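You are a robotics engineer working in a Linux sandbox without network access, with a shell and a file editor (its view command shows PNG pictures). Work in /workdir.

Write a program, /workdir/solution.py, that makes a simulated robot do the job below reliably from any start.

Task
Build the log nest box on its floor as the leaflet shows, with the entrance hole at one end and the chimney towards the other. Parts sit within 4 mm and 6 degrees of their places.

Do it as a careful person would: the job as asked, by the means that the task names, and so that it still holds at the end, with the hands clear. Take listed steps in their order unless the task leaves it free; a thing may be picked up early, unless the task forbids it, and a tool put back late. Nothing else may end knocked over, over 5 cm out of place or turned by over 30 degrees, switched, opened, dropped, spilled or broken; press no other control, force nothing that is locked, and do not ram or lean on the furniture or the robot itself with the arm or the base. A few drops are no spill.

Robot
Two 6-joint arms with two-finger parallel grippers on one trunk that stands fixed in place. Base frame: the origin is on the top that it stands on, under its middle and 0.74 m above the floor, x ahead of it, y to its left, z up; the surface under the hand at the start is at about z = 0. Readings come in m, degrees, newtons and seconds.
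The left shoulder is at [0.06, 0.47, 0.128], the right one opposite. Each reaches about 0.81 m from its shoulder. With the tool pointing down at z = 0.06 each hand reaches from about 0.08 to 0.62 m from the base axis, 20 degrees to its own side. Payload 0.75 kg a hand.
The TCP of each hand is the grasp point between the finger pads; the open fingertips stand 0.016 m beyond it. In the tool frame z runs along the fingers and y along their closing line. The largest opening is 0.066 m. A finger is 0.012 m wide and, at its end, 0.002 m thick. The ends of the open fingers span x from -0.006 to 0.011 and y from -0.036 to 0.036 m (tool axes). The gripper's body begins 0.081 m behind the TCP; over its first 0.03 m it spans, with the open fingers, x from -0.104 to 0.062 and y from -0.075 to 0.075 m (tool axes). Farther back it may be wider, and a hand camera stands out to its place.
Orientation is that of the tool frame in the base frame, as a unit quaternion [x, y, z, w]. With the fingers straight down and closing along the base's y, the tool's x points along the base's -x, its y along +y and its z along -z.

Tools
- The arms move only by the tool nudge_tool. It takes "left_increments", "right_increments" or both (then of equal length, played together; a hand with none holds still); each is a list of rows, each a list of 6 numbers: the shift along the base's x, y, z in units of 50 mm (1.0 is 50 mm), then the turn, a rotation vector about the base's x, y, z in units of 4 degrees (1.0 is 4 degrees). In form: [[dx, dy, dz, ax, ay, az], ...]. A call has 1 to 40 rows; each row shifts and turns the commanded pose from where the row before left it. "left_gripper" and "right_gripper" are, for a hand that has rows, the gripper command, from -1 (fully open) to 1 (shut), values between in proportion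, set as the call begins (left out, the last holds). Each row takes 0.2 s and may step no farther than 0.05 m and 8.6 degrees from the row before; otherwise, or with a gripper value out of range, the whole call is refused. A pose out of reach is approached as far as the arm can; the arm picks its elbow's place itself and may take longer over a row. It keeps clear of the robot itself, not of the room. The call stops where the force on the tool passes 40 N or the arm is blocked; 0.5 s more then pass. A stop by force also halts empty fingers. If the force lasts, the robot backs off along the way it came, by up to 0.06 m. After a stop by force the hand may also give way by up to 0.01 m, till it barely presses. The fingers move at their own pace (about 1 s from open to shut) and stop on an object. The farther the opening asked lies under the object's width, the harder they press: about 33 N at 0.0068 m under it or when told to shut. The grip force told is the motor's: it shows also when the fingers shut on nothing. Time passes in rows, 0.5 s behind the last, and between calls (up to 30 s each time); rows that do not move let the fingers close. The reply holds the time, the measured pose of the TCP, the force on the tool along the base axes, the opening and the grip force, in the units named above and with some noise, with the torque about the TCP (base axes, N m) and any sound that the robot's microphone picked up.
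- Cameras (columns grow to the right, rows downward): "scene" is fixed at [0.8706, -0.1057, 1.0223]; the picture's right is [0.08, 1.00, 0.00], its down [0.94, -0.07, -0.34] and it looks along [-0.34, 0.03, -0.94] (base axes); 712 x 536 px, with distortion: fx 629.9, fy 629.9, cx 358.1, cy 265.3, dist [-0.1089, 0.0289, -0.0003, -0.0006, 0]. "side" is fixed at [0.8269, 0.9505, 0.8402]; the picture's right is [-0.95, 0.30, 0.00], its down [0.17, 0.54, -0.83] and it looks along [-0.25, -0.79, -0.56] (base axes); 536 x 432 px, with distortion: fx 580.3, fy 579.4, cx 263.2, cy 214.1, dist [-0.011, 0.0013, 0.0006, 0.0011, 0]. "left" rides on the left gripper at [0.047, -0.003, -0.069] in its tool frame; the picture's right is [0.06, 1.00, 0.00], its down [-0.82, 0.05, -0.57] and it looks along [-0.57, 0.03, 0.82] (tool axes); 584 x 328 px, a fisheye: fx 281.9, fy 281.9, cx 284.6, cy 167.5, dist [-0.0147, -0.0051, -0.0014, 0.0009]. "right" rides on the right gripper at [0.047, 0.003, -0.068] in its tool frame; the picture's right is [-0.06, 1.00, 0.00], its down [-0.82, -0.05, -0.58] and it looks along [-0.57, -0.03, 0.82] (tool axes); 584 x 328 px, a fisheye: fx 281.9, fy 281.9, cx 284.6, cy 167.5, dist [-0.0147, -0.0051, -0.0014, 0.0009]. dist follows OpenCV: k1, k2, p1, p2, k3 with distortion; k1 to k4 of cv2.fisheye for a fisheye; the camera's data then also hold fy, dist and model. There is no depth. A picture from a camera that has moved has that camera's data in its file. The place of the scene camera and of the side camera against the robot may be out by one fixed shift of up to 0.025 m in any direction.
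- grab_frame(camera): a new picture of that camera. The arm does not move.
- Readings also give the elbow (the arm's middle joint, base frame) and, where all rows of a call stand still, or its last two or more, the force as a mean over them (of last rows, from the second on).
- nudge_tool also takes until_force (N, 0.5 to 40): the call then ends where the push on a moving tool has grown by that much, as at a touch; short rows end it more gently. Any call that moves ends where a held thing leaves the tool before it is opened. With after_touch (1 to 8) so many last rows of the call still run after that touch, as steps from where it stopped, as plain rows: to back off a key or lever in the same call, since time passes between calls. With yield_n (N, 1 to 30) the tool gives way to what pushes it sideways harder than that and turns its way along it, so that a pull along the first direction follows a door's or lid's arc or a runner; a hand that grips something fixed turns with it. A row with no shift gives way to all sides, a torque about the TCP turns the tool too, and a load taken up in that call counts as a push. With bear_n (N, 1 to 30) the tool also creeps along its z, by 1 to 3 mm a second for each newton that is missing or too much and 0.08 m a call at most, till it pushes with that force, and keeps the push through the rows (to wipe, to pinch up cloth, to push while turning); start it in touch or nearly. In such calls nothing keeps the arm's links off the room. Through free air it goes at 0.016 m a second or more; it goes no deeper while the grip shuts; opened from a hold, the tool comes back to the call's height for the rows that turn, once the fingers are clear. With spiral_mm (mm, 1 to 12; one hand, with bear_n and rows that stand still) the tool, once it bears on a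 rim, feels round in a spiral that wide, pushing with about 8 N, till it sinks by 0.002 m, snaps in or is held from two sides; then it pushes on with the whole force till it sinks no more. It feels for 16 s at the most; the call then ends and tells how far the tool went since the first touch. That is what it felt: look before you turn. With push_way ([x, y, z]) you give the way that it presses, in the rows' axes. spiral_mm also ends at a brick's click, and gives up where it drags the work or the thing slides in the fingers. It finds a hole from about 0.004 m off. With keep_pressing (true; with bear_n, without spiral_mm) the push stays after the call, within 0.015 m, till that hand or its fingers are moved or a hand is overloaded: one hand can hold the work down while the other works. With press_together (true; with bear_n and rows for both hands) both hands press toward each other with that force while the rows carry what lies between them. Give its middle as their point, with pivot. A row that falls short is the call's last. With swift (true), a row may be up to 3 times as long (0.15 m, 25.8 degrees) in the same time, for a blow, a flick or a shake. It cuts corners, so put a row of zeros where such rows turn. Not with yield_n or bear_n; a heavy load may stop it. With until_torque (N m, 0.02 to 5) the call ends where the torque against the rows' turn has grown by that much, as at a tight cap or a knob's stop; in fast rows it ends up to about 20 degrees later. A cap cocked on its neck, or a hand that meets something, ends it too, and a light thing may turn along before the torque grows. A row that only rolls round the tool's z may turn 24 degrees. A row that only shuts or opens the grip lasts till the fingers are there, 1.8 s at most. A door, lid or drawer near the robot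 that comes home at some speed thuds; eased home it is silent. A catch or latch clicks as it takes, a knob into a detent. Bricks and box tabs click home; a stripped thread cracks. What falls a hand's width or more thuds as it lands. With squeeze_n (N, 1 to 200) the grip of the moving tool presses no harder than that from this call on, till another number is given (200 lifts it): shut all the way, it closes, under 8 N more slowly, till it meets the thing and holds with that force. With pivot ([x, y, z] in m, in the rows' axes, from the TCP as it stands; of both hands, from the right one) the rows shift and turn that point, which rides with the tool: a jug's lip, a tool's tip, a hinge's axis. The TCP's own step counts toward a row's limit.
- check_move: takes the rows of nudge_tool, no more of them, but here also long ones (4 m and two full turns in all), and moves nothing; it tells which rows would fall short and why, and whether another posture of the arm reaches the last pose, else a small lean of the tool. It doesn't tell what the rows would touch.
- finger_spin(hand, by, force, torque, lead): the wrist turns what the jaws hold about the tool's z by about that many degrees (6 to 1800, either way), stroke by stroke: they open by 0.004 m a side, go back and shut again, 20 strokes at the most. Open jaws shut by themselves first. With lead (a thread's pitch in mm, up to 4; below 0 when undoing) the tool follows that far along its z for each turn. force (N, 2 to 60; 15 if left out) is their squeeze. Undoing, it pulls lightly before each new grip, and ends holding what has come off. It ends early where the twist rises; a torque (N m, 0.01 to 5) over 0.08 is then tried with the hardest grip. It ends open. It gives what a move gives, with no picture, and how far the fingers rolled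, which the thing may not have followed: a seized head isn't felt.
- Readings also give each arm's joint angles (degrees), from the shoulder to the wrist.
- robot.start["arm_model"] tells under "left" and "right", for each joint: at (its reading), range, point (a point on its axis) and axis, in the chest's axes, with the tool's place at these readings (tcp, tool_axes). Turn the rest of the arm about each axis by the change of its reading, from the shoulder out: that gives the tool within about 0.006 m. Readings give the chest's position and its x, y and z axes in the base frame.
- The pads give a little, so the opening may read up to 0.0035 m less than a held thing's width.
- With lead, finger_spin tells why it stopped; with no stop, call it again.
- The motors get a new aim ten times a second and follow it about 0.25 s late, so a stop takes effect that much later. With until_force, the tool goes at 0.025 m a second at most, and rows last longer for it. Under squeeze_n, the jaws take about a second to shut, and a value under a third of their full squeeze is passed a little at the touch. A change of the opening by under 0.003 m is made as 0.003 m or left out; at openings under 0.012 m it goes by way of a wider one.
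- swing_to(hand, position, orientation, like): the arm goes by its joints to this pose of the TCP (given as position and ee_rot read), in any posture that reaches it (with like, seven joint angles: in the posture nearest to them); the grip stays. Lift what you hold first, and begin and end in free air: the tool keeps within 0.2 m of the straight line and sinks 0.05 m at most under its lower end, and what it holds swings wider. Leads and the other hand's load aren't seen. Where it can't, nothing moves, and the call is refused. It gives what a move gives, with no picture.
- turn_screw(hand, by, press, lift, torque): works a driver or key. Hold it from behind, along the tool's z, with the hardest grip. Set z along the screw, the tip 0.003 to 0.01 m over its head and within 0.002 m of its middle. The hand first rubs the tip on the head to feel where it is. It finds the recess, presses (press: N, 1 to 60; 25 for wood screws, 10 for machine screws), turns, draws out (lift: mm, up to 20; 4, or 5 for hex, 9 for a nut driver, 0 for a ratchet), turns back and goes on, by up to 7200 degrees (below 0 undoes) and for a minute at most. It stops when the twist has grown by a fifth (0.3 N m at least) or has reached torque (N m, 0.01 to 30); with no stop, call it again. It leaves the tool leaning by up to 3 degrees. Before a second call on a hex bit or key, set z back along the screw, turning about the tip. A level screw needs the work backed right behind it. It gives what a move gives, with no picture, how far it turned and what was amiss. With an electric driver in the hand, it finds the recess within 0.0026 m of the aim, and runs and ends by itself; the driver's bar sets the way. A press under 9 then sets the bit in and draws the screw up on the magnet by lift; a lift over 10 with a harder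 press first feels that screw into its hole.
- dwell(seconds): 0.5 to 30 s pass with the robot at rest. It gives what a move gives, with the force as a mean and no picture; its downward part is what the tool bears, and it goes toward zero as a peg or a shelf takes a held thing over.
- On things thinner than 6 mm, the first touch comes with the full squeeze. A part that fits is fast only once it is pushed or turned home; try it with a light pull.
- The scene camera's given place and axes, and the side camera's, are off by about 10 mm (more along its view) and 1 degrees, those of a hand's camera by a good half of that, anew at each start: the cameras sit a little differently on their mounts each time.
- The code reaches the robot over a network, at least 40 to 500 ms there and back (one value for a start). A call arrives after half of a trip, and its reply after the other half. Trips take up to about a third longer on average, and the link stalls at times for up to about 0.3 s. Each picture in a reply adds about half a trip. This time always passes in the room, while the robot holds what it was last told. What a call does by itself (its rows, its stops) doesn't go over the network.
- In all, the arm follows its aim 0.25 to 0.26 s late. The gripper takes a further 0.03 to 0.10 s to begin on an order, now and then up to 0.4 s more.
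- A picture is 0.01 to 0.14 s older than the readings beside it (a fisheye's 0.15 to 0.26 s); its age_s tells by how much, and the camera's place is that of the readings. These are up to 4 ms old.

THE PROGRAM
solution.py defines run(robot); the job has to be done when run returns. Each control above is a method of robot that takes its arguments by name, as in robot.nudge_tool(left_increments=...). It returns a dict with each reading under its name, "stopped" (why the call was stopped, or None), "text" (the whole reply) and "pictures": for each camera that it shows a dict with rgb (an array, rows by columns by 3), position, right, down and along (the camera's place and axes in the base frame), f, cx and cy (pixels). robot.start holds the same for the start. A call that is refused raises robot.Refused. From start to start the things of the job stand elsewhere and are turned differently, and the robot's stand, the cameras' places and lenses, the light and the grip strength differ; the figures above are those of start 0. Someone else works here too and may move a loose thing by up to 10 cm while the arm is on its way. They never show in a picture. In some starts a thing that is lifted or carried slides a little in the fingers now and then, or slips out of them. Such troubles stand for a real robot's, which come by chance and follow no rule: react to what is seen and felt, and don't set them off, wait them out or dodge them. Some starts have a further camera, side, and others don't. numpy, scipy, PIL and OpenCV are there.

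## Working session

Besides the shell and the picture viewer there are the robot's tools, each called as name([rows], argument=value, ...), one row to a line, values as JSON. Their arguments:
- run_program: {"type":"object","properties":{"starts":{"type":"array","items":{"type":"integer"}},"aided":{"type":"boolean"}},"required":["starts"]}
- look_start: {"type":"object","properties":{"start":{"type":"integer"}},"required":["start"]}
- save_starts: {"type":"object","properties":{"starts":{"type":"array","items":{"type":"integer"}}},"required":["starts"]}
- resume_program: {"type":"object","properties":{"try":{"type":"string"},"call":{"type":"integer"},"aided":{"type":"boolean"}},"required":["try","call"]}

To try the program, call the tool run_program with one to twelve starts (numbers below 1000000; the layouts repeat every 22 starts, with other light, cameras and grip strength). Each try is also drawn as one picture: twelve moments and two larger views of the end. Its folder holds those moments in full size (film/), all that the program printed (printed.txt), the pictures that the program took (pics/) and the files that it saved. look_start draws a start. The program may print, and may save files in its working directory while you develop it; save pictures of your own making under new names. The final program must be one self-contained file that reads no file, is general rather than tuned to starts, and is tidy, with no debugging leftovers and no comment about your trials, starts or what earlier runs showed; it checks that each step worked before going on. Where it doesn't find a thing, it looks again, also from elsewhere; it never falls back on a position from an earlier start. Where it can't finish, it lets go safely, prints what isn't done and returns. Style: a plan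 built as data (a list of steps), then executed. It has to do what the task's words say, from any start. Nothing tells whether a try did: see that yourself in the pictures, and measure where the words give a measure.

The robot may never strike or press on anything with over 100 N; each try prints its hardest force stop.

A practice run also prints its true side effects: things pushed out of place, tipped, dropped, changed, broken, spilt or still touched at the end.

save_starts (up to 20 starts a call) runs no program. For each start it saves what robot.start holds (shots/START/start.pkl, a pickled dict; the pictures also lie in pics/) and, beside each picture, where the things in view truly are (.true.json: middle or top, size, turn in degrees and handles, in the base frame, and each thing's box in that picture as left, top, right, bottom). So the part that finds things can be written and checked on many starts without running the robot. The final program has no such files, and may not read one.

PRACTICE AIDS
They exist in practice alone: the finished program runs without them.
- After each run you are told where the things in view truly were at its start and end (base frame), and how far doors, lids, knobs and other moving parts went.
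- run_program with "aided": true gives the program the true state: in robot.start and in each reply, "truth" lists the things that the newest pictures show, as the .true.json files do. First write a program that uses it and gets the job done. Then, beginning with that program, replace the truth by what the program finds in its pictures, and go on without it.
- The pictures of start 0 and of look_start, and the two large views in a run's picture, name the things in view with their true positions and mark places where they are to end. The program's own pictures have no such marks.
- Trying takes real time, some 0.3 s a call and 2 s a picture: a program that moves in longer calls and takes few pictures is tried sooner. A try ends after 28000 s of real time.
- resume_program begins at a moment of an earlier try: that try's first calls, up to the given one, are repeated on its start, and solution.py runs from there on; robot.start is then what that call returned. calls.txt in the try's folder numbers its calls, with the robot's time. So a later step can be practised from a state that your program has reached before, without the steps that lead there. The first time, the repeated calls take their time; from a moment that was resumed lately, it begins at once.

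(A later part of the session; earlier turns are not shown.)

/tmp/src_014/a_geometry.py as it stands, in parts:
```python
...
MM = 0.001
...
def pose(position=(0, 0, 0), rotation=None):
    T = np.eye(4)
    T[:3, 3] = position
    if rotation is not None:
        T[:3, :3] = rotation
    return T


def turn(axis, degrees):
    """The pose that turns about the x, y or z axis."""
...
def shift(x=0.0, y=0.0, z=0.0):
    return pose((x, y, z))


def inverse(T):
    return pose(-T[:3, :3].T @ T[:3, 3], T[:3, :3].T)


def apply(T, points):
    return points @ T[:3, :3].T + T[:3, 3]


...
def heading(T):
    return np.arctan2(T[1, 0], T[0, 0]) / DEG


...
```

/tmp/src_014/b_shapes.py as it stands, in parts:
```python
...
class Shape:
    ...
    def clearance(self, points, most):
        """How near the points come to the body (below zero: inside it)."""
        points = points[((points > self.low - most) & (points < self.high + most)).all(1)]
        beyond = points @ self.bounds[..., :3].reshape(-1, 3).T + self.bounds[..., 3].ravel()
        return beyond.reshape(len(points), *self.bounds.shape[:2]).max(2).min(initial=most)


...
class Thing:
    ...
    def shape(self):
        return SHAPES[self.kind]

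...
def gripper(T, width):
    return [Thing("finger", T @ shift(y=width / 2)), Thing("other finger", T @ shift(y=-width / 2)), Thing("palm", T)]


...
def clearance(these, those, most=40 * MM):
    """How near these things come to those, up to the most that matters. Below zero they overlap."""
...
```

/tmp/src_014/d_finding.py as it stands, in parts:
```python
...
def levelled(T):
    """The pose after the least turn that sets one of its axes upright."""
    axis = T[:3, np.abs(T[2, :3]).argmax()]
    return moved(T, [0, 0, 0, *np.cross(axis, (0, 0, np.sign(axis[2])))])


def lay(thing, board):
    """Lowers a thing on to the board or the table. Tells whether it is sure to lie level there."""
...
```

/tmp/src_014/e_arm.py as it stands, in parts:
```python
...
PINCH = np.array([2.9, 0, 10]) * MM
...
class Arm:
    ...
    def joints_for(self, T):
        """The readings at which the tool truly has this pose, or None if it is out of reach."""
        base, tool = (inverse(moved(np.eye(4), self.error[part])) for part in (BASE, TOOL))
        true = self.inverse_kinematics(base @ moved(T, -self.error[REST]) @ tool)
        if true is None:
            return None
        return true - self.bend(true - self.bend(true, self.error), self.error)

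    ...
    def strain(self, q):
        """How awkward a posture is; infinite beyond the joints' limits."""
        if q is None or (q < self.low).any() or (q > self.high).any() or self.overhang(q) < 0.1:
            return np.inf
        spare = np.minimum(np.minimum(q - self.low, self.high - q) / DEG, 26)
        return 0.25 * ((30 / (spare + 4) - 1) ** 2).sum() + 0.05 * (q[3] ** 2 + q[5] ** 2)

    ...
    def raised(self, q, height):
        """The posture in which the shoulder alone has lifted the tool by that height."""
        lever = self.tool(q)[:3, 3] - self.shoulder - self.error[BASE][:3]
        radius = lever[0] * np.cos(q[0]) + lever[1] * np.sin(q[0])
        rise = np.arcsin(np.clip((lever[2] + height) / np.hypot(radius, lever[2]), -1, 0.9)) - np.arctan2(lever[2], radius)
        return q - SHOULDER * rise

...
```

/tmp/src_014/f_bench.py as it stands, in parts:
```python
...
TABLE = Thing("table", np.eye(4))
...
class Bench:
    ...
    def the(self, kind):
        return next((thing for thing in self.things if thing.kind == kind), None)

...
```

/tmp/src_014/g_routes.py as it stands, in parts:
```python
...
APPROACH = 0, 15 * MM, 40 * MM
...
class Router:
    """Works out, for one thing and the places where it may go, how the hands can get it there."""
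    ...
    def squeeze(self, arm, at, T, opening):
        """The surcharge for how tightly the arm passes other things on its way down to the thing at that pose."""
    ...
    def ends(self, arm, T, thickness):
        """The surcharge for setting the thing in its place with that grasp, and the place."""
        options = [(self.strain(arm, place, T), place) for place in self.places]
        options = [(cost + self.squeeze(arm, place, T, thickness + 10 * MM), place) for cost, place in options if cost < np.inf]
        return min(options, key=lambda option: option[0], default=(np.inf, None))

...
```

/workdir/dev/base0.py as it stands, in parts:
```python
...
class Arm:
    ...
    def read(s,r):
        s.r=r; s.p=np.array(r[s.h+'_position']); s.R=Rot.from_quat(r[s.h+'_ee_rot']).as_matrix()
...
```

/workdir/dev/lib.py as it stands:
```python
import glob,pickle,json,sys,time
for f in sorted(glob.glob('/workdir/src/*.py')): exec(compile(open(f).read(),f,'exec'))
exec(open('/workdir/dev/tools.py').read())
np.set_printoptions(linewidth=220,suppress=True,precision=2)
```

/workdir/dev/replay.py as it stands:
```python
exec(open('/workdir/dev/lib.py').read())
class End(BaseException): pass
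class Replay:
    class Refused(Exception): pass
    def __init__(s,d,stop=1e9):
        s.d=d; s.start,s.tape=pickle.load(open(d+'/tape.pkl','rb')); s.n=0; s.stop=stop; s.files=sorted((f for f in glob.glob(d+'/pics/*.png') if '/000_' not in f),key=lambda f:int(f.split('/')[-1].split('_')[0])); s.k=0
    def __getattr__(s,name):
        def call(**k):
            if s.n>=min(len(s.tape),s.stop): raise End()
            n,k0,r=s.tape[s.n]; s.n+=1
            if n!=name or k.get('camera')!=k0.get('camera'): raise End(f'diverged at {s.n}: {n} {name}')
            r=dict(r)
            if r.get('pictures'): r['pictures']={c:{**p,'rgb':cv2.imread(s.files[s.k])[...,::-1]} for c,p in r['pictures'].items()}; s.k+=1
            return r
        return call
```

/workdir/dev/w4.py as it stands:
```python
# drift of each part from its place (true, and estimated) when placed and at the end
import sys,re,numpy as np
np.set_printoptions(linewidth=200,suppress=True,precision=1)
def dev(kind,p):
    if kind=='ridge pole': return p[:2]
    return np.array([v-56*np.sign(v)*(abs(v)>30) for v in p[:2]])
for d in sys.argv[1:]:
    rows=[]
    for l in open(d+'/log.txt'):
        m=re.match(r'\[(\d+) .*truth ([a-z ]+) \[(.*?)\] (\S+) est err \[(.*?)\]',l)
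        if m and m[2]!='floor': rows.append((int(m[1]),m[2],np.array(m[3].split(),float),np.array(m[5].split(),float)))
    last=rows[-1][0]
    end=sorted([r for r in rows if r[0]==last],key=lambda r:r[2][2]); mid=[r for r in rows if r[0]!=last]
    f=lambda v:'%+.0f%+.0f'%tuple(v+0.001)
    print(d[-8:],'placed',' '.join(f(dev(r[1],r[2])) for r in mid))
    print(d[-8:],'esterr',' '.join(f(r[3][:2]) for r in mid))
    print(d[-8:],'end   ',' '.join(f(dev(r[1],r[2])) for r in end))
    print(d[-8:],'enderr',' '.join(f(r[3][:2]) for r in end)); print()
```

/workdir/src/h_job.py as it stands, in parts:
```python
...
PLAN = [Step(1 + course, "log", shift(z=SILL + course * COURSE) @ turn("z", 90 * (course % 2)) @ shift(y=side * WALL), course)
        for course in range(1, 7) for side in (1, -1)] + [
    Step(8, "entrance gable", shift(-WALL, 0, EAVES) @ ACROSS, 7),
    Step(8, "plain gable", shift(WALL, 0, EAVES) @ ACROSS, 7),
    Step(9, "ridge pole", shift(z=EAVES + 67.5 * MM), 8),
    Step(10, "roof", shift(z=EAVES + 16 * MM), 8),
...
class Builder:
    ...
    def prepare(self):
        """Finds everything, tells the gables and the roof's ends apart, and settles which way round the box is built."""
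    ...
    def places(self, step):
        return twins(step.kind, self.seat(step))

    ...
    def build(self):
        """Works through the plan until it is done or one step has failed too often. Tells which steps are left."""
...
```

run_program(starts=[42,6,34,16,14,15,17,20], aided=true)

```text
start 42: the program ran to its end; ended at 1162 s after 679 calls; force stops 0; side effects: nest roof is still touched; picture: runs/014_start42/film.png
truly, at the start (base frame, m): nest box floor middle [0.44, -0.07, 0.027], turned 90.0 degrees; notched log middle [0.572, -0.215, 0.024], turned -180.0 degrees; notched log middle [0.572, -0.268, 0.024], turned -180.0 degrees; notched log middle [0.572, -0.321, 0.024], turned -180.0 degrees; notched log middle [0.572, -0.374, 0.024], turned -180.0 degrees; notched log middle [0.589, -0.418, 0.024], turned 7.0 degrees; notched log middle [0.572, -0.48, 0.024], turned -180.0 degrees; notched log middle [0.455, -0.295, 0.024], turned 90.0 degrees; notched log middle [0.403, -0.295, 0.024], turned 90.0 degrees; notched log middle [0.64, -0.07, 0.024], turned 90.0 degrees; notched log middle [0.595, -0.098, 0.024], turned -87.0 degrees; notched log middle [0.64, 0.13, 0.024], turned 90.0 degrees; notched log middle [0.43, 0.067, 0.024], turned -180.0 degrees; entrance gable middle [0.555, 0.131, 0.05], turned -93.0 degrees; plain gable middle [0.259, -0.362, 0.011], turned -109.0 degrees; ridge pole middle [0.43, 0.122, 0.02], turned 90.0 degrees
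truly, at the end (base frame, m): nest box floor middle [0.44, -0.07, 0.027], turned 90.0 degrees; notched log middle [0.441, -0.126, 0.054], turned -180.0 degrees; notched log middle [0.441, -0.126, 0.078], turned -179.0 degrees; notched log middle [0.44, -0.014, 0.078], turned -179.0 degrees; notched log middle [0.496, -0.07, 0.09], turned -89.0 degrees; notched log middle [0.384, -0.071, 0.09], turned 91.0 degrees; notched log middle [0.441, -0.127, 0.101], turned -179.0 degrees; notched log middle [0.497, -0.07, 0.066], turned 90.0 degrees; notched log middle [0.385, -0.07, 0.066], turned 90.0 degrees; notched log middle [0.441, -0.014, 0.054], turned 180.0 degrees; notched log middle [0.384, -0.07, 0.042], turned -90.0 degrees; notched log middle [0.439, -0.015, 0.101], turned 1.0 degrees; notched log middle [0.496, -0.07, 0.042], turned -90.0 degrees; entrance gable middle [0.384, -0.073, 0.14], turned 91.0 degrees; plain gable middle [0.496, -0.071, 0.14], turned 91.0 degrees; ridge pole middle [0.441, -0.072, 0.169], turned -89.0 degrees
Stage 5: the log is not where it was.
Stage 8: the fingers met something on their way to the entrance gable.
Stage 8: the fingers met something on their way to the entrance gable.
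Stage 8: the fingers met something on their way to the entrance gable.
Stage 8: the right arm was stopped: stopped in row 11 (right hand): the held thing left the tool; the commanded pose is now the measured one.
Stage 8: the fingers met something on their way to the entrance gable.
 "solution.py", line 1859, in deliver
    self.take(taker, arm.load, grasp, grasp.thickness + 24 * MM)
    ~~~~~~~~~^^^^^^^^^^^^^^^^^^^^^^^^^^^^^^^^^^^^^^^^^^^^^^^^^^^
  File "solution.py", line 2012, in g
    log('>', name, *[getattr(x, 'side', None) or getattr(x, 'kind', None) or (x if isinstance(x, str) else '') for x in a]); return f(self, *a, **k)
                                                                                                                                    ~^^^^^^^^^^^^^^^
  File "solution.py", line 1686, in take
    bench.travel(arm, arm.raised(arm.joints_for(thing.T @ grasp.T), 55 * MM), opening)
                      ~~~~~~~~~~^^^^^^^^^^^^^^^^^^^^^^^^^^^^^^^^^^^^^^^^^^^^
  File "solution.py", line 804, in raised
    radius = lever[0] * np.cos(q[0]) + lever[1] * np.sin(q[0])
                               ~^^^
TypeError: 'NoneType' object is not subscriptable

start 6: the program ran to its end; ended at 991 s after 612 calls; force stops 0; side effects: nest pole is still touched; picture: runs/014_start6/film.png
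truly, at the start (base frame, m): nest box floor middle [0.435, -0.077, 0.027], turned 91.0 degrees; notched log middle [0.57, -0.22, 0.024], turned -179.0 degrees; notched log middle [0.571, -0.273, 0.024], turned -179.0 degrees; notched log middle [0.571, -0.326, 0.024], turned -179.0 degrees; notched log middle [0.593, -0.379, 0.024], turned -167.0 degrees; notched log middle [0.573, -0.432, 0.024], turned -179.0 degrees; notched log middle [0.565, -0.476, 0.024], turned -179.0 degrees; notched log middle [0.454, -0.302, 0.024], turned 91.0 degrees; notched log middle [0.402, -0.303, 0.024], turned 91.0 degrees; notched log middle [0.635, -0.074, 0.024], turned 91.0 degrees; notched log middle [0.58, -0.075, 0.024], turned 91.0 degrees; notched log middle [0.632, 0.126, 0.024], turned 91.0 degrees; notched log middle [0.423, 0.059, 0.024], turned -179.0 degrees; entrance gable middle [0.577, 0.125, 0.05], turned 91.0 degrees; plain gable middle [0.331, -0.352, 0.05], turned -88.0 degrees; ridge pole middle [0.422, 0.114, 0.02], turned 91.0 degrees
truly, at the end (base frame, m): nest box floor middle [0.436, -0.077, 0.027], turned 91.0 degrees; notched log middle [0.437, -0.133, 0.054], turned -179.0 degrees; notched log middle [0.437, -0.134, 0.078], turned -179.0 degrees; notched log middle [0.493, -0.078, 0.09], turned -89.0 degrees; notched log middle [0.381, -0.08, 0.09], turned -89.0 degrees; notched log middle [0.438, -0.135, 0.101], turned -179.0 degrees; notched log middle [0.436, -0.023, 0.101], turned -179.0 degrees; notched log middle [0.492, -0.077, 0.066], turned -89.0 degrees; notched log middle [0.38, -0.079, 0.066], turned 91.0 degrees; notched log middle [0.435, -0.021, 0.054], turned 1.0 degrees; notched log middle [0.38, -0.078, 0.042], turned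 91.0 degrees; notched log middle [0.436, -0.022, 0.078], turned -179.0 degrees; notched log middle [0.492, -0.076, 0.042], turned -89.0 degrees; entrance gable middle [0.493, -0.079, 0.14], turned 91.0 degrees; plain gable middle [0.381, -0.08, 0.14], turned -89.0 degrees; ridge pole middle [0.302, -0.663, 0.265], turned 52.0 degrees
Stage 3: the right arm was stopped: stopped in row 7 (right hand): the held thing left the tool; the commanded pose is now the measured one.
Stage 9: the left arm was stopped: stopped in row 7 (left hand): the held thing left the tool; the commanded pose is now the measured one.
Stage 9: the ridge pole is no longer held as it was.
Stage 8: there is no room to put the ridge pole down.
Stage 8: there is no room to put the ridge pole down.
Stage 8: there is no room to put the ridge pole down.
Stage 8: there is no room to put the ridge pole down.
Stage 8: there is no room to put the ridge pole down.
Stage 8: there is no room to put the ridge pole down.
Stage 8: there is no room to put the ridge pole down.
Stage 8: there is no room to put the ridge pole down.
Stage 8: there is no room to put the ridge pole down.
Stage 8: there is no room to put the ridge pole down.
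Stage 8: there is no room to put the ridge pole down.
left 4

start 34: the program ran to its end; ended at 981 s after 607 calls; force stops 0; side effects: none; picture: runs/014_start34/film.png
truly, at the start (base frame, m): nest box floor middle [0.44, -0.07, 0.027], turned 90.0 degrees; notched log middle [0.572, -0.215, 0.024], turned -180.0 degrees; notched log middle [0.572, -0.268, 0.024], turned -180.0 degrees; notched log middle [0.581, -0.314, 0.024], turned -174.0 degrees; notched log middle [0.572, -0.374, 0.024], turned -180.0 degrees; notched log middle [0.543, -0.419, 0.024], turned 0.0 degrees; notched log middle [0.572, -0.48, 0.024], turned -180.0 degrees; notched log middle [0.455, -0.295, 0.024], turned 90.0 degrees; notched log middle [0.403, -0.295, 0.024], turned 90.0 degrees; notched log middle [0.639, -0.099, 0.024], turned 85.0 degrees; notched log middle [0.585, -0.07, 0.024], turned 90.0 degrees; notched log middle [0.64, 0.13, 0.024], turned 90.0 degrees; notched log middle [0.43, 0.067, 0.024], turned -180.0 degrees; entrance gable middle [0.585, 0.13, 0.05], turned 90.0 degrees; plain gable middle [0.351, -0.4, 0.05], turned 100.0 degrees; ridge pole middle [0.43, 0.122, 0.02], turned 90.0 degrees
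truly, at the end (base frame, m): nest box floor middle [0.44, -0.07, 0.027], turned 90.0 degrees; notched log middle [0.497, -0.071, 0.09], turned -91.0 degrees; notched log middle [0.385, -0.069, 0.09], turned -91.0 degrees; notched log middle [0.385, -0.069, 0.066], turned -90.0 degrees; notched log middle [0.441, -0.126, 0.078], turned 179.0 degrees; notched log middle [0.442, -0.014, 0.078], turned -1.0 degrees; notched log middle [0.44, -0.126, 0.101], turned 179.0 degrees; notched log middle [0.441, -0.013, 0.054], turned 0.0 degrees; notched log middle [0.497, -0.07, 0.066], turned 90.0 degrees; notched log middle [0.441, -0.125, 0.054], turned 0.0 degrees; notched log middle [0.385, -0.069, 0.042], turned 90.0 degrees; notched log middle [0.442, -0.014, 0.101], turned 179.0 degrees; notched log middle [0.497, -0.069, 0.042], turned 90.0 degrees; entrance gable middle [0.497, -0.071, 0.14], turned 89.0 degrees; plain gable middle [0.385, -0.069, 0.14], turned 89.0 degrees; ridge pole middle [0.441, -0.07, 0.169], turned -91.0 degrees
Stage 3: the log is not where it was.
left 0

start 16: the program ran to its end; ended at 143 s after 51 calls; force stops 0; side effects: nest log10 is still touched; picture: runs/014_start16/film.png
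truly, at the start (base frame, m): nest box floor middle [0.432, -0.118, 0.027], turned 90.0 degrees; notched log middle [0.565, -0.263, 0.024], turned -180.0 degrees; notched log middle [0.565, -0.316, 0.024], turned -180.0 degrees; notched log middle [0.566, -0.369, 0.024], turned -180.0 degrees; notched log middle [0.566, -0.422, 0.024], turned -180.0 degrees; notched log middle [0.566, -0.475, 0.024], turned -180.0 degrees; notched log middle [0.505, -0.528, 0.024], turned -176.0 degrees; notched log middle [0.448, -0.343, 0.024], turned 90.0 degrees; notched log middle [0.396, -0.343, 0.024], turned 90.0 degrees; notched log middle [0.632, -0.117, 0.024], turned 90.0 degrees; notched log middle [0.577, -0.118, 0.024], turned 90.0 degrees; notched log middle [0.632, 0.083, 0.024], turned 90.0 degrees; notched log middle [0.422, 0.019, 0.024], turned -180.0 degrees; entrance gable middle [0.577, 0.082, 0.05], turned 90.0 degrees; plain gable middle [0.338, -0.379, 0.05], turned 87.0 degrees; ridge pole middle [0.422, 0.074, 0.02], turned 90.0 degrees
truly, at the end (base frame, m): nest box floor middle [0.452, -0.095, 0.027], turned 90.0 degrees; notched log middle [0.565, -0.263, 0.024], turned -180.0 degrees; notched log middle [0.565, -0.316, 0.024], turned -180.0 degrees; notched log middle [0.566, -0.369, 0.024], turned -180.0 degrees; notched log middle [0.566, -0.422, 0.024], turned -180.0 degrees; notched log middle [0.566, -0.475, 0.024], turned -180.0 degrees; notched log middle [0.505, -0.528, 0.024], turned -176.0 degrees; notched log middle [0.448, -0.343, 0.024], turned 90.0 degrees; notched log middle [0.396, -0.343, 0.024], turned 90.0 degrees; notched log middle [0.632, -0.117, 0.024], turned 90.0 degrees; notched log middle [0.3, -0.672, 0.272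], turned -46.0 degrees; notched log middle [0.632, 0.083, 0.024], turned 90.0 degrees; notched log middle [0.422, 0.019, 0.024], turned -180.0 degrees; entrance gable middle [0.577, 0.082, 0.05], turned 90.0 degrees; plain gable middle [0.338, -0.379, 0.05], turned 87.0 degrees; ridge pole middle [0.422, 0.074, 0.02], turned 90.0 degrees
Stage 2: the way to the log is no longer free.
Stage 2: there is no room to put the log down.
Stage 2: there is no room to put the log down.
Stage 2: there is no room to put the log down.
Stage 2: there is no room to put the log down.
Stage 2: there is no room to put the log down.
Stage 2: there is no room to put the log down.
Stage 2: there is no room to put the log down.
Stage 2: there is no room to put the log down.
Stage 2: there is no room to put the log down.
Stage 2: there is no room to put the log down.
Stage 2: there is no room to put the log down.
left 17

start 14: the program ran to its end; ended at 1144 s after 683 calls; force stops 0; side effects: nest pole is still touched; picture: runs/014_start14/film.png
truly, at the start (base frame, m): nest box floor middle [0.439, -0.072, 0.027], turned 91.0 degrees; notched log middle [0.574, -0.215, 0.024], turned -179.0 degrees; notched log middle [0.575, -0.268, 0.024], turned -179.0 degrees; notched log middle [0.576, -0.321, 0.024], turned -179.0 degrees; notched log middle [0.577, -0.374, 0.024], turned -179.0 degrees; notched log middle [0.577, -0.427, 0.024], turned -179.0 degrees; notched log middle [0.578, -0.48, 0.024], turned -179.0 degrees; notched log middle [0.458, -0.297, 0.024], turned 91.0 degrees; notched log middle [0.406, -0.298, 0.024], turned 91.0 degrees; notched log middle [0.639, -0.069, 0.024], turned 91.0 degrees; notched log middle [0.584, -0.07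, 0.024], turned 91.0 degrees; notched log middle [0.636, 0.131, 0.024], turned 91.0 degrees; notched log middle [0.427, 0.065, 0.024], turned -179.0 degrees; entrance gable middle [0.615, 0.324, 0.05], turned -110.0 degrees; plain gable middle [0.353, -0.299, 0.05], turned 91.0 degrees; ridge pole middle [0.426, 0.12, 0.02], turned 91.0 degrees
truly, at the end (base frame, m): nest box floor middle [0.44, -0.072, 0.027], turned 91.0 degrees; notched log middle [0.442, -0.128, 0.054], turned -178.0 degrees; notched log middle [0.442, -0.129, 0.078], turned -178.0 degrees; notched log middle [0.497, -0.072, 0.09], turned -88.0 degrees; notched log middle [0.385, -0.076, 0.09], turned -88.0 degrees; notched log middle [0.443, -0.13, 0.101], turned -178.0 degrees; notched log middle [0.438, -0.018, 0.102], turned -178.0 degrees; notched log middle [0.497, -0.071, 0.066], turned -88.0 degrees; notched log middle [0.384, -0.075, 0.066], turned 92.0 degrees; notched log middle [0.439, -0.016, 0.054], turned -178.0 degrees; notched log middle [0.384, -0.074, 0.042], turned 91.0 degrees; notched log middle [0.439, -0.017, 0.078], turned -178.0 degrees; notched log middle [0.496, -0.071, 0.042], turned -89.0 degrees; entrance gable middle [0.497, -0.073, 0.14], turned -88.0 degrees; plain gable middle [0.385, -0.077, 0.14], turned 92.0 degrees; ridge pole middle [0.296, -0.665, 0.257], turned 50.0 degrees
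Stage 9: the fingers missed the ridge pole.
Stage 9: the ridge pole is not where it was.
Stage 9: the ridge pole does not go down into its place.
Stage 8: there is no room to put the ridge pole down.
Stage 8: there is no room to put the ridge pole down.
Stage 8: there is no room to put the ridge pole down.
Stage 8: there is no room to put the ridge pole down.
Stage 8: there is no room to put the ridge pole down.
Stage 8: there is no room to put the ridge pole down.
Stage 8: there is no room to put the ridge pole down.
Stage 8: there is no room to put the ridge pole down.
Stage 8: there is no room to put the ridge pole down.
Stage 8: there is no room to put the ridge pole down.
Stage 8: there is no room to put the ridge pole down.
left 4

start 15: the program ran to its end; ended at 1061 s after 636 calls; force stops 0; side effects: none; picture: runs/014_start15/film.png
truly, at the start (base frame, m): nest box floor middle [0.44, -0.07, 0.027], turned 90.0 degrees; notched log middle [0.572, -0.215, 0.024], turned 180.0 degrees; notched log middle [0.572, -0.268, 0.024], turned 180.0 degrees; notched log middle [0.572, -0.321, 0.024], turned 180.0 degrees; notched log middle [0.572, -0.374, 0.024], turned 180.0 degrees; notched log middle [0.572, -0.427, 0.024], turned 180.0 degrees; notched log middle [0.572, -0.48, 0.024], turned 180.0 degrees; notched log middle [0.455, -0.295, 0.024], turned 90.0 degrees; notched log middle [0.398, -0.274, 0.024], turned -86.0 degrees; notched log middle [0.64, -0.07, 0.024], turned 90.0 degrees; notched log middle [0.585, -0.07, 0.024], turned 90.0 degrees; notched log middle [0.662, 0.127, 0.024], turned 77.0 degrees; notched log middle [0.43, 0.067, 0.024], turned 180.0 degrees; entrance gable middle [0.585, 0.13, 0.05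], turned 90.0 degrees; plain gable middle [0.35, -0.295, 0.05], turned 90.0 degrees; ridge pole middle [0.43, 0.122, 0.02], turned 90.0 degrees
truly, at the end (base frame, m): nest box floor middle [0.44, -0.07, 0.027], turned 90.0 degrees; notched log middle [0.441, -0.125, 0.054], turned -180.0 degrees; notched log middle [0.441, -0.125, 0.078], turned 180.0 degrees; notched log middle [0.441, -0.013, 0.078], turned 180.0 degrees; notched log middle [0.496, -0.069, 0.09], turned -90.0 degrees; notched log middle [0.384, -0.069, 0.09], turned -90.0 degrees; notched log middle [0.44, -0.012, 0.101], turned 180.0 degrees; notched log middle [0.385, -0.07, 0.066], turned -90.0 degrees; notched log middle [0.497, -0.069, 0.066], turned 90.0 degrees; notched log middle [0.441, -0.013, 0.054], turned 0.0 degrees; notched log middle [0.385, -0.069, 0.042], turned 90.0 degrees; notched log middle [0.44, -0.125, 0.101], turned -1.0 degrees; notched log middle [0.497, -0.069, 0.042], turned -90.0 degrees; entrance gable middle [0.496, -0.069, 0.14], turned 89.0 degrees; plain gable middle [0.384, -0.068, 0.14], turned 89.0 degrees; ridge pole middle [0.44, -0.068, 0.169], turned -91.0 degrees
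Stage 7: the way to the log is no longer free.
Stage 11: the chimney is no longer held as it was.
Stage 11: the chimney is no longer held as it was.
Stage 11: the chimney is no longer held as it was.
Stage 9: the ridge pole is in the way and cannot be taken.
Stage 8: the ridge pole is in the way and cannot be taken.
Stage 7: the ridge pole is in the way and cannot be taken.
Stage 7: the ridge pole is in the way and cannot be taken.
Stage 7: the ridge pole is in the way and cannot be taken.
Stage 7: the ridge pole is in the way and cannot be taken.
Stage 7: the ridge pole is in the way and cannot be taken.
Stage 7: the ridge pole is in the way and cannot be taken.
Stage 7: the ridge pole is in the way and cannot be taken.
Stage 7: the ridge pole is in the way and cannot be taken.
Stage 7: the ridge pole is in the way and cannot be taken.
Stage 7: the ridge pole is in the way and cannot be taken.
Stage 7: the ridge pole is in the way and cannot be taken.
left 6

start 17: the program ran to its end; ended at 1403 s after 699 calls; force stops 0; side effects: none; picture: runs/014_start17/film.png
truly, at the start (base frame, m): nest box floor middle [0.437, -0.068, 0.027], turned 91.0 degrees; notched log middle [0.572, -0.211, 0.024], turned -179.0 degrees; notched log middle [0.572, -0.264, 0.024], turned -179.0 degrees; notched log middle [0.573, -0.317, 0.024], turned -179.0 degrees; notched log middle [0.574, -0.37, 0.024], turned -179.0 degrees; notched log middle [0.575, -0.423, 0.024], turned -179.0 degrees; notched log middle [0.576, -0.476, 0.024], turned -179.0 degrees; notched log middle [0.456, -0.293, 0.024], turned 91.0 degrees; notched log middle [0.404, -0.294, 0.024], turned 91.0 degrees; notched log middle [0.637, -0.065, 0.024], turned 91.0 degrees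; notched log middle [0.582, -0.066, 0.024], turned 91.0 degrees; notched log middle [0.633, 0.135, 0.024], turned 91.0 degrees; notched log middle [0.424, 0.068, 0.024], turned -179.0 degrees; entrance gable middle [0.578, 0.134, 0.05], turned 91.0 degrees; plain gable middle [0.351, -0.295, 0.05], turned 91.0 degrees; ridge pole middle [0.423, 0.123, 0.02], turned 91.0 degrees
truly, at the end (base frame, m): nest box floor middle [0.437, -0.068, 0.027], turned 91.0 degrees; notched log middle [0.439, -0.123, 0.054], turned -179.0 degrees; notched log middle [0.437, -0.122, 0.078], turned -179.0 degrees; notched log middle [0.436, -0.011, 0.078], turned -179.0 degrees; notched log middle [0.492, -0.066, 0.09], turned -89.0 degrees; notched log middle [0.38, -0.067, 0.09], turned -89.0 degrees; notched log middle [0.436, -0.122, 0.101], turned -179.0 degrees; notched log middle [0.493, -0.066, 0.066], turned 91.0 degrees; notched log middle [0.381, -0.067, 0.066], turned 91.0 degrees; notched log middle [0.437, -0.01, 0.054], turned -179.0 degrees; notched log middle [0.382, -0.068, 0.042], turned 91.0 degrees; notched log middle [0.435, -0.01, 0.101], turned 1.0 degrees; notched log middle [0.494, -0.066, 0.042], turned 91.0 degrees; entrance gable middle [0.492, -0.065, 0.14], turned 91.0 degrees; plain gable middle [0.379, -0.066, 0.14], turned 91.0 degrees; ridge pole middle [0.435, -0.065, 0.169], turned -89.0 degrees
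left 0

start 20: the program ran to its end; ended at 1208 s after 707 calls; force stops 0; side effects: none; picture: runs/014_start20/film.png
truly, at the start (base frame, m): nest box floor middle [0.44, -0.07, 0.027], turned 90.0 degrees; notched log middle [0.572, -0.215, 0.024], turned -180.0 degrees; notched log middle [0.572, -0.268, 0.024], turned -180.0 degrees; notched log middle [0.572, -0.321, 0.024], turned -180.0 degrees; notched log middle [0.572, -0.374, 0.024], turned -180.0 degrees; notched log middle [0.589, -0.418, 0.024], turned 7.0 degrees; notched log middle [0.572, -0.48, 0.024], turned -180.0 degrees; notched log middle [0.455, -0.295, 0.024], turned 90.0 degrees; notched log middle [0.403, -0.295, 0.024], turned 90.0 degrees; notched log middle [0.64, -0.07, 0.024], turned 90.0 degrees; notched log middle [0.595, -0.098, 0.024], turned -87.0 degrees; notched log middle [0.64, 0.13, 0.024], turned 90.0 degrees; notched log middle [0.43, 0.067, 0.024], turned -180.0 degrees; entrance gable middle [0.555, 0.131, 0.05], turned -93.0 degrees; plain gable middle [0.259, -0.362, 0.011], turned -109.0 degrees; ridge pole middle [0.43, 0.122, 0.02], turned 90.0 degrees
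truly, at the end (base frame, m): nest box floor middle [0.441, -0.069, 0.027], turned 90.0 degrees; notched log middle [0.442, -0.125, 0.054], turned -180.0 degrees; notched log middle [0.442, -0.125, 0.078], turned 180.0 degrees; notched log middle [0.498, -0.07, 0.09], turned -90.0 degrees; notched log middle [0.386, -0.07, 0.09], turned -90.0 degrees; notched log middle [0.441, -0.126, 0.101], turned -1.0 degrees; notched log middle [0.442, -0.014, 0.101], turned 179.0 degrees; notched log middle [0.498, -0.069, 0.066], turned -90.0 degrees; notched log middle [0.386, -0.069, 0.066], turned 90.0 degrees; notched log middle [0.442, -0.013, 0.054], turned 0.0 degrees; notched log middle [0.386, -0.069, 0.042], turned -90.0 degrees; notched log middle [0.442, -0.014, 0.078], turned 180.0 degrees; notched log middle [0.498, -0.069, 0.042], turned -90.0 degrees; entrance gable middle [0.498, -0.071, 0.14], turned -91.0 degrees; plain gable middle [0.386, -0.07, 0.14], turned 89.0 degrees; ridge pole middle [0.441, -0.07, 0.169], turned -91.0 degrees
Stage 8: the fingers met something on their way to the plain gable.
Stage 8: the fingers met something on their way to the plain gable.
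Stage 8: the fingers met something on their way to the plain gable.
Stage 11: the chimney is no longer held as it was.
left 0
```

```bash
cd /workdir && python3 dev/w4.py runs/014_start{42,6,34,14,15,17,20}; grep -v "  move" runs/014_start16/log.txt | cut -c1-260 | sed -n '14,60p'
```

```text
_start42 placed +0+0 +0+0 +0+0 -1+0 -1-1 -1-1 +0+0 -1+0 -1-1 -1-1 -1-1 -1-1 -1+0 -1+0 +1+2
_start42 esterr +1-0 +0+0 +1+0 +0+1 +0+1 +1+1 +0-0 +0+1 +0+0 +0+1 +1+1 +0+1 +1+0 +0+1 +3-2
_start42 end    -1+2
_start42 enderr +3-1

4_start6 placed +0+0 +0-1 -1-1 +0-1 +0-2 +0-1 +0+0 -1-1 -1-2 -1+0 -1+0 -1-1 -2-2 -2-1
4_start6 esterr +1+0 +1+1 +1-0 +0+1 +0+2 -0+1 +1-0 +1+1 +1+1 +1-0 +0+0 +1+1 +2+1 +2+1
4_start6 end    +0+0 +0+0 +0+0 +0+0 +0+1 +0+1 +0+1 -1+1 -1+2 -1+2 -1+2 -1+2 -1+3 -1+2
4_start6 enderr +0-1 +0-1 +1-1 -1-1 -1-2 -0-2 +0-1 +0-1 +0-2 +0-1 -0-1 +0-1 +0-1 +1+2

_start34 placed +0+0 -1+0 -1+0 -1+0 +0+0 -1-1 -1+0 -1+0 -1+1 -1+0 -1+0 +0-2 -2+1 -2-1 -2+0
_start34 esterr +0-0 +1-1 +0-0 +0-0 +0+1 +0-0 +0-0 +0+0 +1-1 -0+0 +1-1 +1+1 +2-0 +1+1 +1+1
_start34 end    -1-1 -1-1 -1-1 -1-1 -1-1 -1+0 -1+0 -2+0 -1+1 -1-1 +0+0 -2+0 -1+1 -1-1 -1+0
_start34 enderr +1+0 +1+1 +1+1 +1+1 +0+1 +1+1 +2+1 +2+1 +1+1 +1+1 +1+1 +2+1 +1+1 +1+1 +1+0

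_start14 placed +0+0 +0-1 +0-1 +0-1 +0-1 -1+1 -1+0 -1+0 -1-1 -1+0 -2+0 -1+0 +0+0 -1+0
_start14 esterr -0+0 -0+1 +0+0 -0+1 +0-2 +0-0 -0-1 +1-1 +1+0 +0-0 +1-1 +0+0 +1+1 +1+1
_start14 end    +0+1 +0+0 -1+0 +0+0 -1+0 +0+2 -1+1 +0+1 -1+1 -1+3 -2+2 +1+2 -1+2 -1+4
_start14 enderr +0-1 -1+0 +1-0 -2-1 +0+1 +0-2 +0+0 -1-0 +0+1 +0-2 +2+0 -1+1 +1+0 +1-1

_start15 placed +0-1 +0-1 -1+0 +0+0 -1-2 -1-1 -1+0 -1+0 -1+0 +0+0 -1-1 +0-1 +0+0 +0-2 -1+0
_start15 esterr +0+1 -0+1 +1-0 +0+0 +0+3 -0+1 +1-1 +1+0 +1+0 -0+0 +0+0 -0+1 +1+0 +1+3 +1+0
_start15 end    -1-1 -1-1 -1-1 -1-1 -1+0 -1-1 -1-1 -1-1 +0-1 +0-1 +0-2 +0-1 +0-1 +0-2 +0-2
_start15 enderr +1+0 +1-0 +2-0 +0-0 +2-1 +1-0 +2-1 +2-0 +2-1 +3-1 +3+0 +3-1 +3-0 +3+1 +6-1

_start17 placed +0+1 +0+0 +0+0 -1-1 -1+0 +0-1 +0-2 +0-1 -1-1 -1-1 +0-1 -1-1 +0-1 -1+1 -1-1 +0+0
_start17 esterr -0-1 +0-0 +0-0 +1+0 +0+0 +0+1 -0+2 +0-0 +1+0 +1+0 +0+1 +1+1 +0+1 +1-0 +1+1 +1+0
_start17 end    -1-1 -1-1 -1-1 -1-2 +0-1 +0-2 +1-2 +0-1 +1-1 +1-2 +2-2 +1-2 +1-2 +2-3 +2-3
_start17 enderr +1+0 +1+1 +1-0 -0+1 +1-0 +1+1 +0+0 +0-0 +0+0 +1+1 -1+1 +1+1 -1+1 -0+2 -0+2

_start20 placed +0+0 -1+0 +0+0 +0+0 -1-1 -1+0 -1+0 +0-1 -1+0 +0-1 +0-1 +0+1 +0+1 +0+1 +0+0
_start20 esterr +0+0 +1+0 +0-1 -0+0 +0+1 -0+1 +0-0 +0+0 +1-0 -0+1 +0+0 +0-0 +0+0 -0+0 +0+0
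_start20 end    -1+0 -1+0 -1+0 -1+0 -1+0 -1+0 -1+0 -1+1 -1+1 -1+1 +0+1 -1+1 -1+2 -1+1 +0+1
_start20 enderr +1-1 +0-0 +1-1 +0-1 +0-1 +1-0 +0+0 +1-2 +0-1 +1-0 -2-0 +1+0 +0-1 -0-1 +0+0

[25 84s] > park right
[27 90s] glance scene
[27 90s] === STEP 2 log [-56.   0.  30.]
[27 90s] > take right log  
[29 98s] look  r 238/302 d[ 1.6  0.6 -0.6  0.2 -0.4  0. ] floor 43/57 MOVED floor [ 9.2 25.   0.   0.   0.  -0.4] 0.3s
[29 98s] TROUBLE the way to the log is no longer free
[29 98s] > recover
[29 98s] > park left 
[29 98s] > park right 
[31 106s] glance scene
[31 106s] === STEP 2 log [-56.   0.  30.]
[31 106s] > take right log  
[33 113s] look  r 346/378 d[ 0.4  1.8  0.   0.1 -0.  -0. ] floor 1/9 0.2s
[35 115s] look  r 392/447 d[-0.2 -0.3  0.2  0.  -0.1 -0. ] floor 9/24 0.2s
[37 120s]   opening r 0.0 -> 20.8
[39 122s] look  r 246/290 d[-0.3 -0.4  0.3 -0.1  0.1 -0.1] load 129/134 g[-1.8  0.1  0.6 -0.  -0.1  0. ] floor 32/35 MOVED floor [10.8  0.1 -0.  -0.   0.   0.8] 0.3s
[39 122s] > put_down right
[39 122s] TROUBLE there is no room to put the log down
[39 122s] > recover
[39 122s] > park left 
[40 122s] glance scene
[40 122s] === STEP 2 log [-56.   0.  30.]
[40 122s] > put_down right
[40 122s] TROUBLE there is no room to put the log down
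[40 122s] > recover
[40 122s] > park left 
[41 122s] glance scene
[41 122s] === STEP 2 log [-56.   0.  30.]
[41 122s] > put_down right
[41 122s] TROUBLE there is no room to put the log down
[41 122s] > recover
[41 122s] > park left 
[42 122s] glance scene
[42 122s] === STEP 2 log [-56.   0.  30.]
[42 122s] > put_down right
[42 122s] TROUBLE there is no room to put the log down
[42 122s] > recover
[42 122s] > park left 
[43 122s] glance scene
[43 122s] === STEP 2 log [-56.   0.  30.]
[43 122s] > put_down right
[43 122s] TROUBLE there is no room to put the log down
[43 122s] > recover
[43 122s] > park left 
[44 122s] glance scene
[44 122s] === STEP 2 log [-56.   0.  30.]
[44 122s] > put_down right
```

```bash
cd /workdir && cat dev/ov.py | head -20; cat > dev/y1.py <<'EOF'
exec(open('/workdir/dev/replay.py').read())
d=sys.argv[1]; r=Replay(d,int(sys.argv[2])); B=Builder(r); b=B.bench
def pd(arm,away=None): raise End()
B.put_down=pd
try: B.prepare(); B.build()
except End as e: print('end',e,r.n)
arm=[a for a in b.arms if a.load][0]
R=Router(b,arm.load,B.places(PLAN[len(B.done)-1]))
print('ends',R.ends(arm,inverse(arm.grip),arm.thickness)[0],[R.strain(arm,p,inverse(arm.grip)) for p in R.places])
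print(inverse(arm.grip), arm.load.T)
board=b.the('board'); print(board.T)
held=inverse(arm.grip); self=R
rest = levelled(turn("z", -heading(self.thing.T)) @ pose(rotation=self.thing.T[:3, :3])); print(rest)
others = [other for other in self.around if other is not board]
n=0;opts=[]
for x, y, yaw in itertools.product(np.linspace(-0.14, 0.14, 8), np.linspace(-0.56, 0.56, 33), range(0, 360, 30)):
    thing = Thing(self.thing.kind, board.T @ shift(x, y) @ turn("z", yaw) @ rest)
    reach = np.linalg.norm(thing.T[:3, 3] - arm.shoulder)
    if reach < 0.65 and lay(thing, board) and apply(thing.T, thing.shape.corners)[:, 0].max() < board.T[0, 3] + 0.17:
        s=self.strain(arm, thing.T, held)
        if s<np.inf: opts.append((s,clearance([thing], others, 60 * MM),thing))
print(len(opts)); opts=[o for o in opts if o[1]>.01]; print(len(opts))
for s,c,t in sorted(opts,key=lambda o:-o[1])[:8]: print('%.1f %.3f'%(s,c),t.T[:3,3],heading(t.T),self.squeeze(arm,t.T,held,arm.thickness+.01))
pickle.dump([(t.kind,t.T) for t in b.things],open('/tmp/th.pkl','wb'))
EOF
OMP_NUM_THREADS=1 python3 dev/y1.py runs/014_start16 39
```

```text
import sys,glob,cv2,numpy as np
d=sys.argv[1]; ims=[]; z=[a for a in sys.argv[2:] if a.startswith('z')]
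for n in [a for a in sys.argv[2:] if not a.startswith('z')]:
    f=sorted(glob.glob(f'{d}/ov/{int(n):04d}_*'))[-1]; im=cv2.imread(f)
    for k in range(0,im.shape[1],584):
        t=im[:,k:k+584].copy()
        if z: t=cv2.resize(t,None,fx=1.5,fy=1.5,interpolation=cv2.INTER_CUBIC)
        cv2.putText(t,n,(5,20),0,.7,(0,255,255),2); ims.append(t)
nc=2 if z else 3
while len(ims)%nc: ims.append(ims[0]*0)
cv2.imwrite('v/a.png',np.vstack([np.hstack(ims[i:i+nc]) for i in range(0,len(ims),nc)]))
Stage 2: the way to the log is no longer free.
end  39
ends inf [np.float64(inf), np.float64(0.2490354851714763)]
[[-0.87 -0.    0.5  -0.  ]
 [-0.    1.   -0.   -0.  ]
 [-0.5  -0.   -0.87  0.01]
 [ 0.    0.    0.    1.  ]] [[-0.01 -1.   -0.03  0.58]
 [ 1.   -0.01 -0.02 -0.13]
 [ 0.02 -0.03  1.    0.06]
 [ 0.    0.    0.    1.  ]]
[[-1.    0.    0.    0.5 ]
 [-0.   -1.    0.   -0.13]
 [ 0.    0.    1.   -0.  ]
 [ 0.    0.    0.    1.  ]]
[[ 1.  0. -0.  0.]
 [-0.  1.  0.  0.]
 [ 0. -0.  1.  0.]
 [ 0.  0.  0.  1.]]
890
184
0.6 0.060 [ 0.64 -0.69  0.01] -89.75300946329816 inf
3.9 0.060 [ 0.6  -0.69  0.01] -119.75304811211318 inf
0.4 0.060 [ 0.6  -0.69  0.01] 60.24695212773034 inf
2.9 0.060 [ 0.56 -0.66  0.01] -149.75306932334283 inf
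0.3 0.060 [ 0.56 -0.66  0.01] 0.24694893022369163 inf
0.3 0.060 [ 0.56 -0.66  0.01] 30.24693138532246 inf
0.3 0.060 [ 0.56 -0.69  0.01] -29.75301268039551 inf
0.2 0.060 [ 0.56 -0.69  0.01] 0.24694893022369163 inf
```

```bash
cd /workdir && cat >> dev/y1.py <<'EOF'
np.set_printoptions(precision=4)
print('pinch in load',apply(held,PINCH)*1e3)
t=sorted(opts,key=lambda o:-o[1])[3][2]; op=arm.thickness+.01
print(t.T[:3,3], 'board',clearance(gripper(t.T @ held, op)[:2], [board, TABLE], 5 * MM))
q=arm.joints_for(t.T@held)
for h in APPROACH:
    body=arm.body(arm.raised(q,h),op)
    print(h,clearance(body[:2],others,.008),[(x.kind,round(clearance(body[2:],[x],.016),4)) for x in self.around+[t,TABLE] if clearance(body[2:],[x],.016)<.016])
for p in R.places:
    q=arm.joints_for(p@held)
    if q is None: continue
    print('place',clearance(gripper(p @ held, op)[:2], [board, TABLE], 5 * MM))
    for h in APPROACH:
        body=arm.body(arm.raised(q,h),op)
        print(h,[(x.kind,round(clearance(body[:2],[x],.008),4)) for x in others if clearance(body[:2],[x],.008)<.008],[(x.kind,round(clearance(body[2:],[x],.016),4)) for x in self.around+[t,TABLE] if clearance(body[2:],[x],.016)<.016])
EOF
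OMP_NUM_THREADS=1 python3 dev/y1.py runs/014_start16 39 | tail -14; sed -n '/^\[33 /,/^\[39 /p' runs/014_start16/log.txt | cut -c1-200
```

```text
2.9 0.060 [ 0.56 -0.66  0.01] -149.75306932334283 inf
0.3 0.060 [ 0.56 -0.66  0.01] 0.24694893022369163 inf
0.3 0.060 [ 0.56 -0.66  0.01] 30.24693138532246 inf
0.3 0.060 [ 0.56 -0.69  0.01] -29.75301268039551 inf
0.2 0.060 [ 0.56 -0.69  0.01] 0.24694893022369163 inf
pinch in load [-2.4681 -0.0834 -3.5434]
[ 0.5584 -0.6586  0.0116] board 0.00020867686629229623
0 0.008 []
0.015 0.008 []
0.04 0.008 []
place 0.005
0 [('floor', np.float64(0.001))] []
0.015 [] []
0.04 [] []
[33 113s] look  r 346/378 d[ 0.4  1.8  0.   0.1 -0.  -0. ] floor 1/9 0.2s
[34 115s]   move r 1 [ 0.   2.   0.  -0.7  0.3  0.6] err [-0.05  0.57 -0.76  0.17  0.31 -0.12]
[35 115s] look  r 392/447 d[-0.2 -0.3  0.2  0.  -0.1 -0. ] floor 9/24 0.2s
[36 118s]   move r 2 [0.  2.3 0.  0.3 0.4 0. ] err [-0.01  0.16 -0.18  0.27  0.11  0.3 ]
[37 120s]   opening r 0.0 -> 20.8
[38 122s]   move r 1 [ 0.  -4.6  0.   0.   0.   0. ] err [0.01 0.46 0.67 0.02 0.46 0.02]
[39 122s] look  r 246/290 d[-0.3 -0.4  0.3 -0.1  0.1 -0.1] load 129/134 g[-1.8  0.1  0.6 -0.  -0.1  0. ] floor 32/35 MOVED floor [10.8  0.1 -0.  -0.   0.   0.8] 0.3s
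```

```bash
cd /workdir && f(){ awk -v a=$2 -v b=$3 '{n=substr($1,2)+0; if(n>=a&&n<=b)print}' runs/$1/log.txt; }; declare -f f > dev/f.sh; echo 'g(){ f $@ | grep -v "  move" | cut -c1-${W:-210}; }' >> dev/f.sh; . dev/f.sh; grep -n "STEP [89]\|STEP 1[01]" runs/014_start6/log.txt | head -8; g 014_start6 505 600 | head -70
```

```text
498:[406 629s] === STEP 8 entrance gable [-56.   0.  90.]
558:[461 733s] === STEP 8 plain gable [56.  0. 90.]
590:[486 770s] === STEP 9 ridge pole [  0.    0.  157.5]
622:[501 813s] === STEP 9 ridge pole [  0.    0.  157.5]
730:[600 974s] === STEP 8 plain gable [56.  0. 90.]
736:[601 974s] === STEP 8 plain gable [56.  0. 90.]
742:[602 974s] === STEP 8 plain gable [56.  0. 90.]
748:[603 974s] === STEP 8 plain gable [56.  0. 90.]
[506 824s] look  l 215/267 d[ 0.8  0.5 -1.4 -0.1 -0.3 -0.1] floor 41/41 MOVED floor [ 21.6 -33.5  -0.   -0.    0.   -1.9] MOVED log [ 19.7 -33.6   0.    0.    0.   -1.9] MOVED log [ 21.6 -31.7   0.    0.    0. 
[512 834s]   opening l 0.0 -> 14.9
[514 836s] look  l 150/268 d[-0.4 -0.4 -0.   0.1  0.  -0.1] load 68/99 g[ 0.7 -0.3  0.1  0.3 -0.5  0.5] floor 18/41 POOR log 0/17 w0.18 POOR log 0/17 w0.21 0.2s
[516 841s] look  l 126/198 d[-0.7  0.3 -1.9  0.2  0.2 -0. ] load 78/108 g[-0.3 -0.   1.1 -0.1 -0.1 -0.2] floor 0/0 0.2s
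[516 841s] > take right ridge pole  
[519 848s] look  r 181/316 d[-1.3  1.  -1.8  0.3  0.  -0.1] l 116/177 d[ 0.5 -0.4  0.6  0.   0.2 -0. ] load 141/199 g[-0.7 -0.3 -0.8  0.7 -0.8 -0.6] floor 1/7 POOR log 0/17 w0.21 POOR entrance gable 17/54 w0.24
[525 855s] look  r 181/340 d[-0.  -0.5 -0.9  0.1  0.1 -0.1] l 117/173 d[-0.7  0.3  0.9  0.1  0.1  0.1] load 154/216 g[ 0.2  0.2  0.3 -0.6  0.3  0.3] floor 25/28 MOVED floor [-25.7  35.9   0.   -0.    0.    1.4]
[530 865s]   opening r 0.0 -> 14.9
[531 866s]   opening l 36.0 -> 36.0
[532 868s] > park left 
[534 876s] look  r 260/288 d[ 0.1  0.2  0.  -0.  -0.   0. ] load 121/135 g[-0.3  0.1 -1.4  1.3  0.6 -0.2] floor 2/2 0.6s
[534 876s] > set_in right ridge pole 
[534 876s] > watch right  
[539 892s] look  r 353/387 d[-1.  -0.4 -0.4  0.1  0.1  0. ] load 119/160 g[0. 0. 0. 0. 0. 0.] l 376/444 d[-0.3 -0.1 -1.1 -0.1 -0.  -0.1] floor 34/41 MOVED board [ 1.1 -3.1  0.5 -0.3 -0.4  0.1] MOVED roof [ 0.9 
[543 896s] look  r 259/303 d[ 0.3  0.2 -0.1 -0.1  0.1 -0.1] load 140/202 g[-2.1 -0.2  0.3  0.7 -2.5  0.3] l 357/428 d[-0.4 -0.   0.4  0.  -0.1  0. ] floor 19/25 1.3s
[544 901s] LOWER ridge pole [-0.9 -1.3 12.2 -0.9 -2.3 11.9] -> [ 3.6  0.6 -1.8  3.6  0.9 -2. ]
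[546 901s] look  r 247/301 d[-0.1  0.1  0.2  0.4  0.1  0. ] load 119/170 g[ 0.1 -0.1 -0.6  0.7  0.5  0.3] l 326/384 d[-0.1  0.2  0.1 -0.1 -0.   0. ] floor 24/34 1.3s
[546 901s] misfit ridge pole [ 3.4  1.9 -1. ] dz -0.9
[547 905s] LOWER ridge pole [3.5 1.6 7.6 3.5 2.2 8.4] -> [ 1.  -1.3  4.   1.  -1.5  3.2]
[549 905s] look  r 263/297 d[ 0.   0.  -0.1  0.1  0.1 -0. ] load 137/168 g[-0.4 -0.1  0.3  0.5 -1.4  0.3] l 325/397 d[-0.1  0.2  0.1 -0.1 -0.   0. ] floor 30/36 POOR log 6/25 w0.25 1.3s
[549 905s] misfit ridge pole [ 0.8 -0.5  3.3] dz 3.6
[566 927s] RUB ridge pole 17 None sank 0.4
[569 929s] look  r 263/319 d[-0.1 -0.6  0.3  0.3 -0.  -0.1] load 117/191 g[ 0.3 -0.  -0.2  0.4 -1.9  0.2] l 322/413 d[ 0.   0.1 -0.2 -0.   0.  -0. ] floor 33/38 POOR log 6/24 w0.26 1.5s
[572 936s] LOWER ridge pole [-1.  -2.2 10.2 -1.  -3.8 13. ] -> [ 1.7  0.6 -3.3  1.6  0.5 -1.1]
[574 936s] look  r 265/307 d[-0.1  0.  -0.2  0.2  0.1  0. ] load 133/172 g[ 0.1 -0.  -0.3  0.1 -0.2  0.3] l 316/379 d[ 0.   0.1  0.2 -0.  -0.   0. ] floor 26/35 1.2s
[574 936s] misfit ridge pole [ 1.3  1.7 -1.9] dz -1.8
[575 941s] LOWER ridge pole [1.3 1.8 6.2 1.3 1.5 8. ] -> [ 1.1 -0.4  3.   1.1 -1.2  4. ]
[577 941s] look  r 260/297 d[ 0.1 -0.1  0.2  0.1  0.   0. ] load 130/158 g[-0.7 -0.1 -0.1  0.6 -2.1  0.1] l 308/362 d[-0.   0.1 -0.1 -0.  -0.  -0. ] floor 34/40 1.4s
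[577 941s] misfit ridge pole [0.4 0.1 3.4] dz 3.0
[594 963s] RUB ridge pole 17 None sank 0.7
[597 965s] look  r 322/355 d[-0.2  0.3  0.3 -0.3 -0.1  0.1] load 122/169 g[0. 0. 0. 0. 0. 0.] l 290/386 d[ 0.2 -0.2 -0.1  0.1  0.  -0. ] floor 17/21 POOR log 6/23 w0.27 MOVED plain gable [-0.9 -3.2  0.5 -0.  -0
[597 965s] TROUBLE the ridge pole is no longer held as it was
[597 965s] > recover
[598 969s] > park left 
[600 974s] glance scene
[600 974s] misfit plain gable [ 4.4  0.2 -0.9] dz -1.0
[600 974s] === STEP 8 plain gable [56.  0. 90.]
[600 974s] > put_down right
[600 974s] TROUBLE there is no room to put the ridge pole down
[600 974s] > recover
[600 974s] > park left 
```

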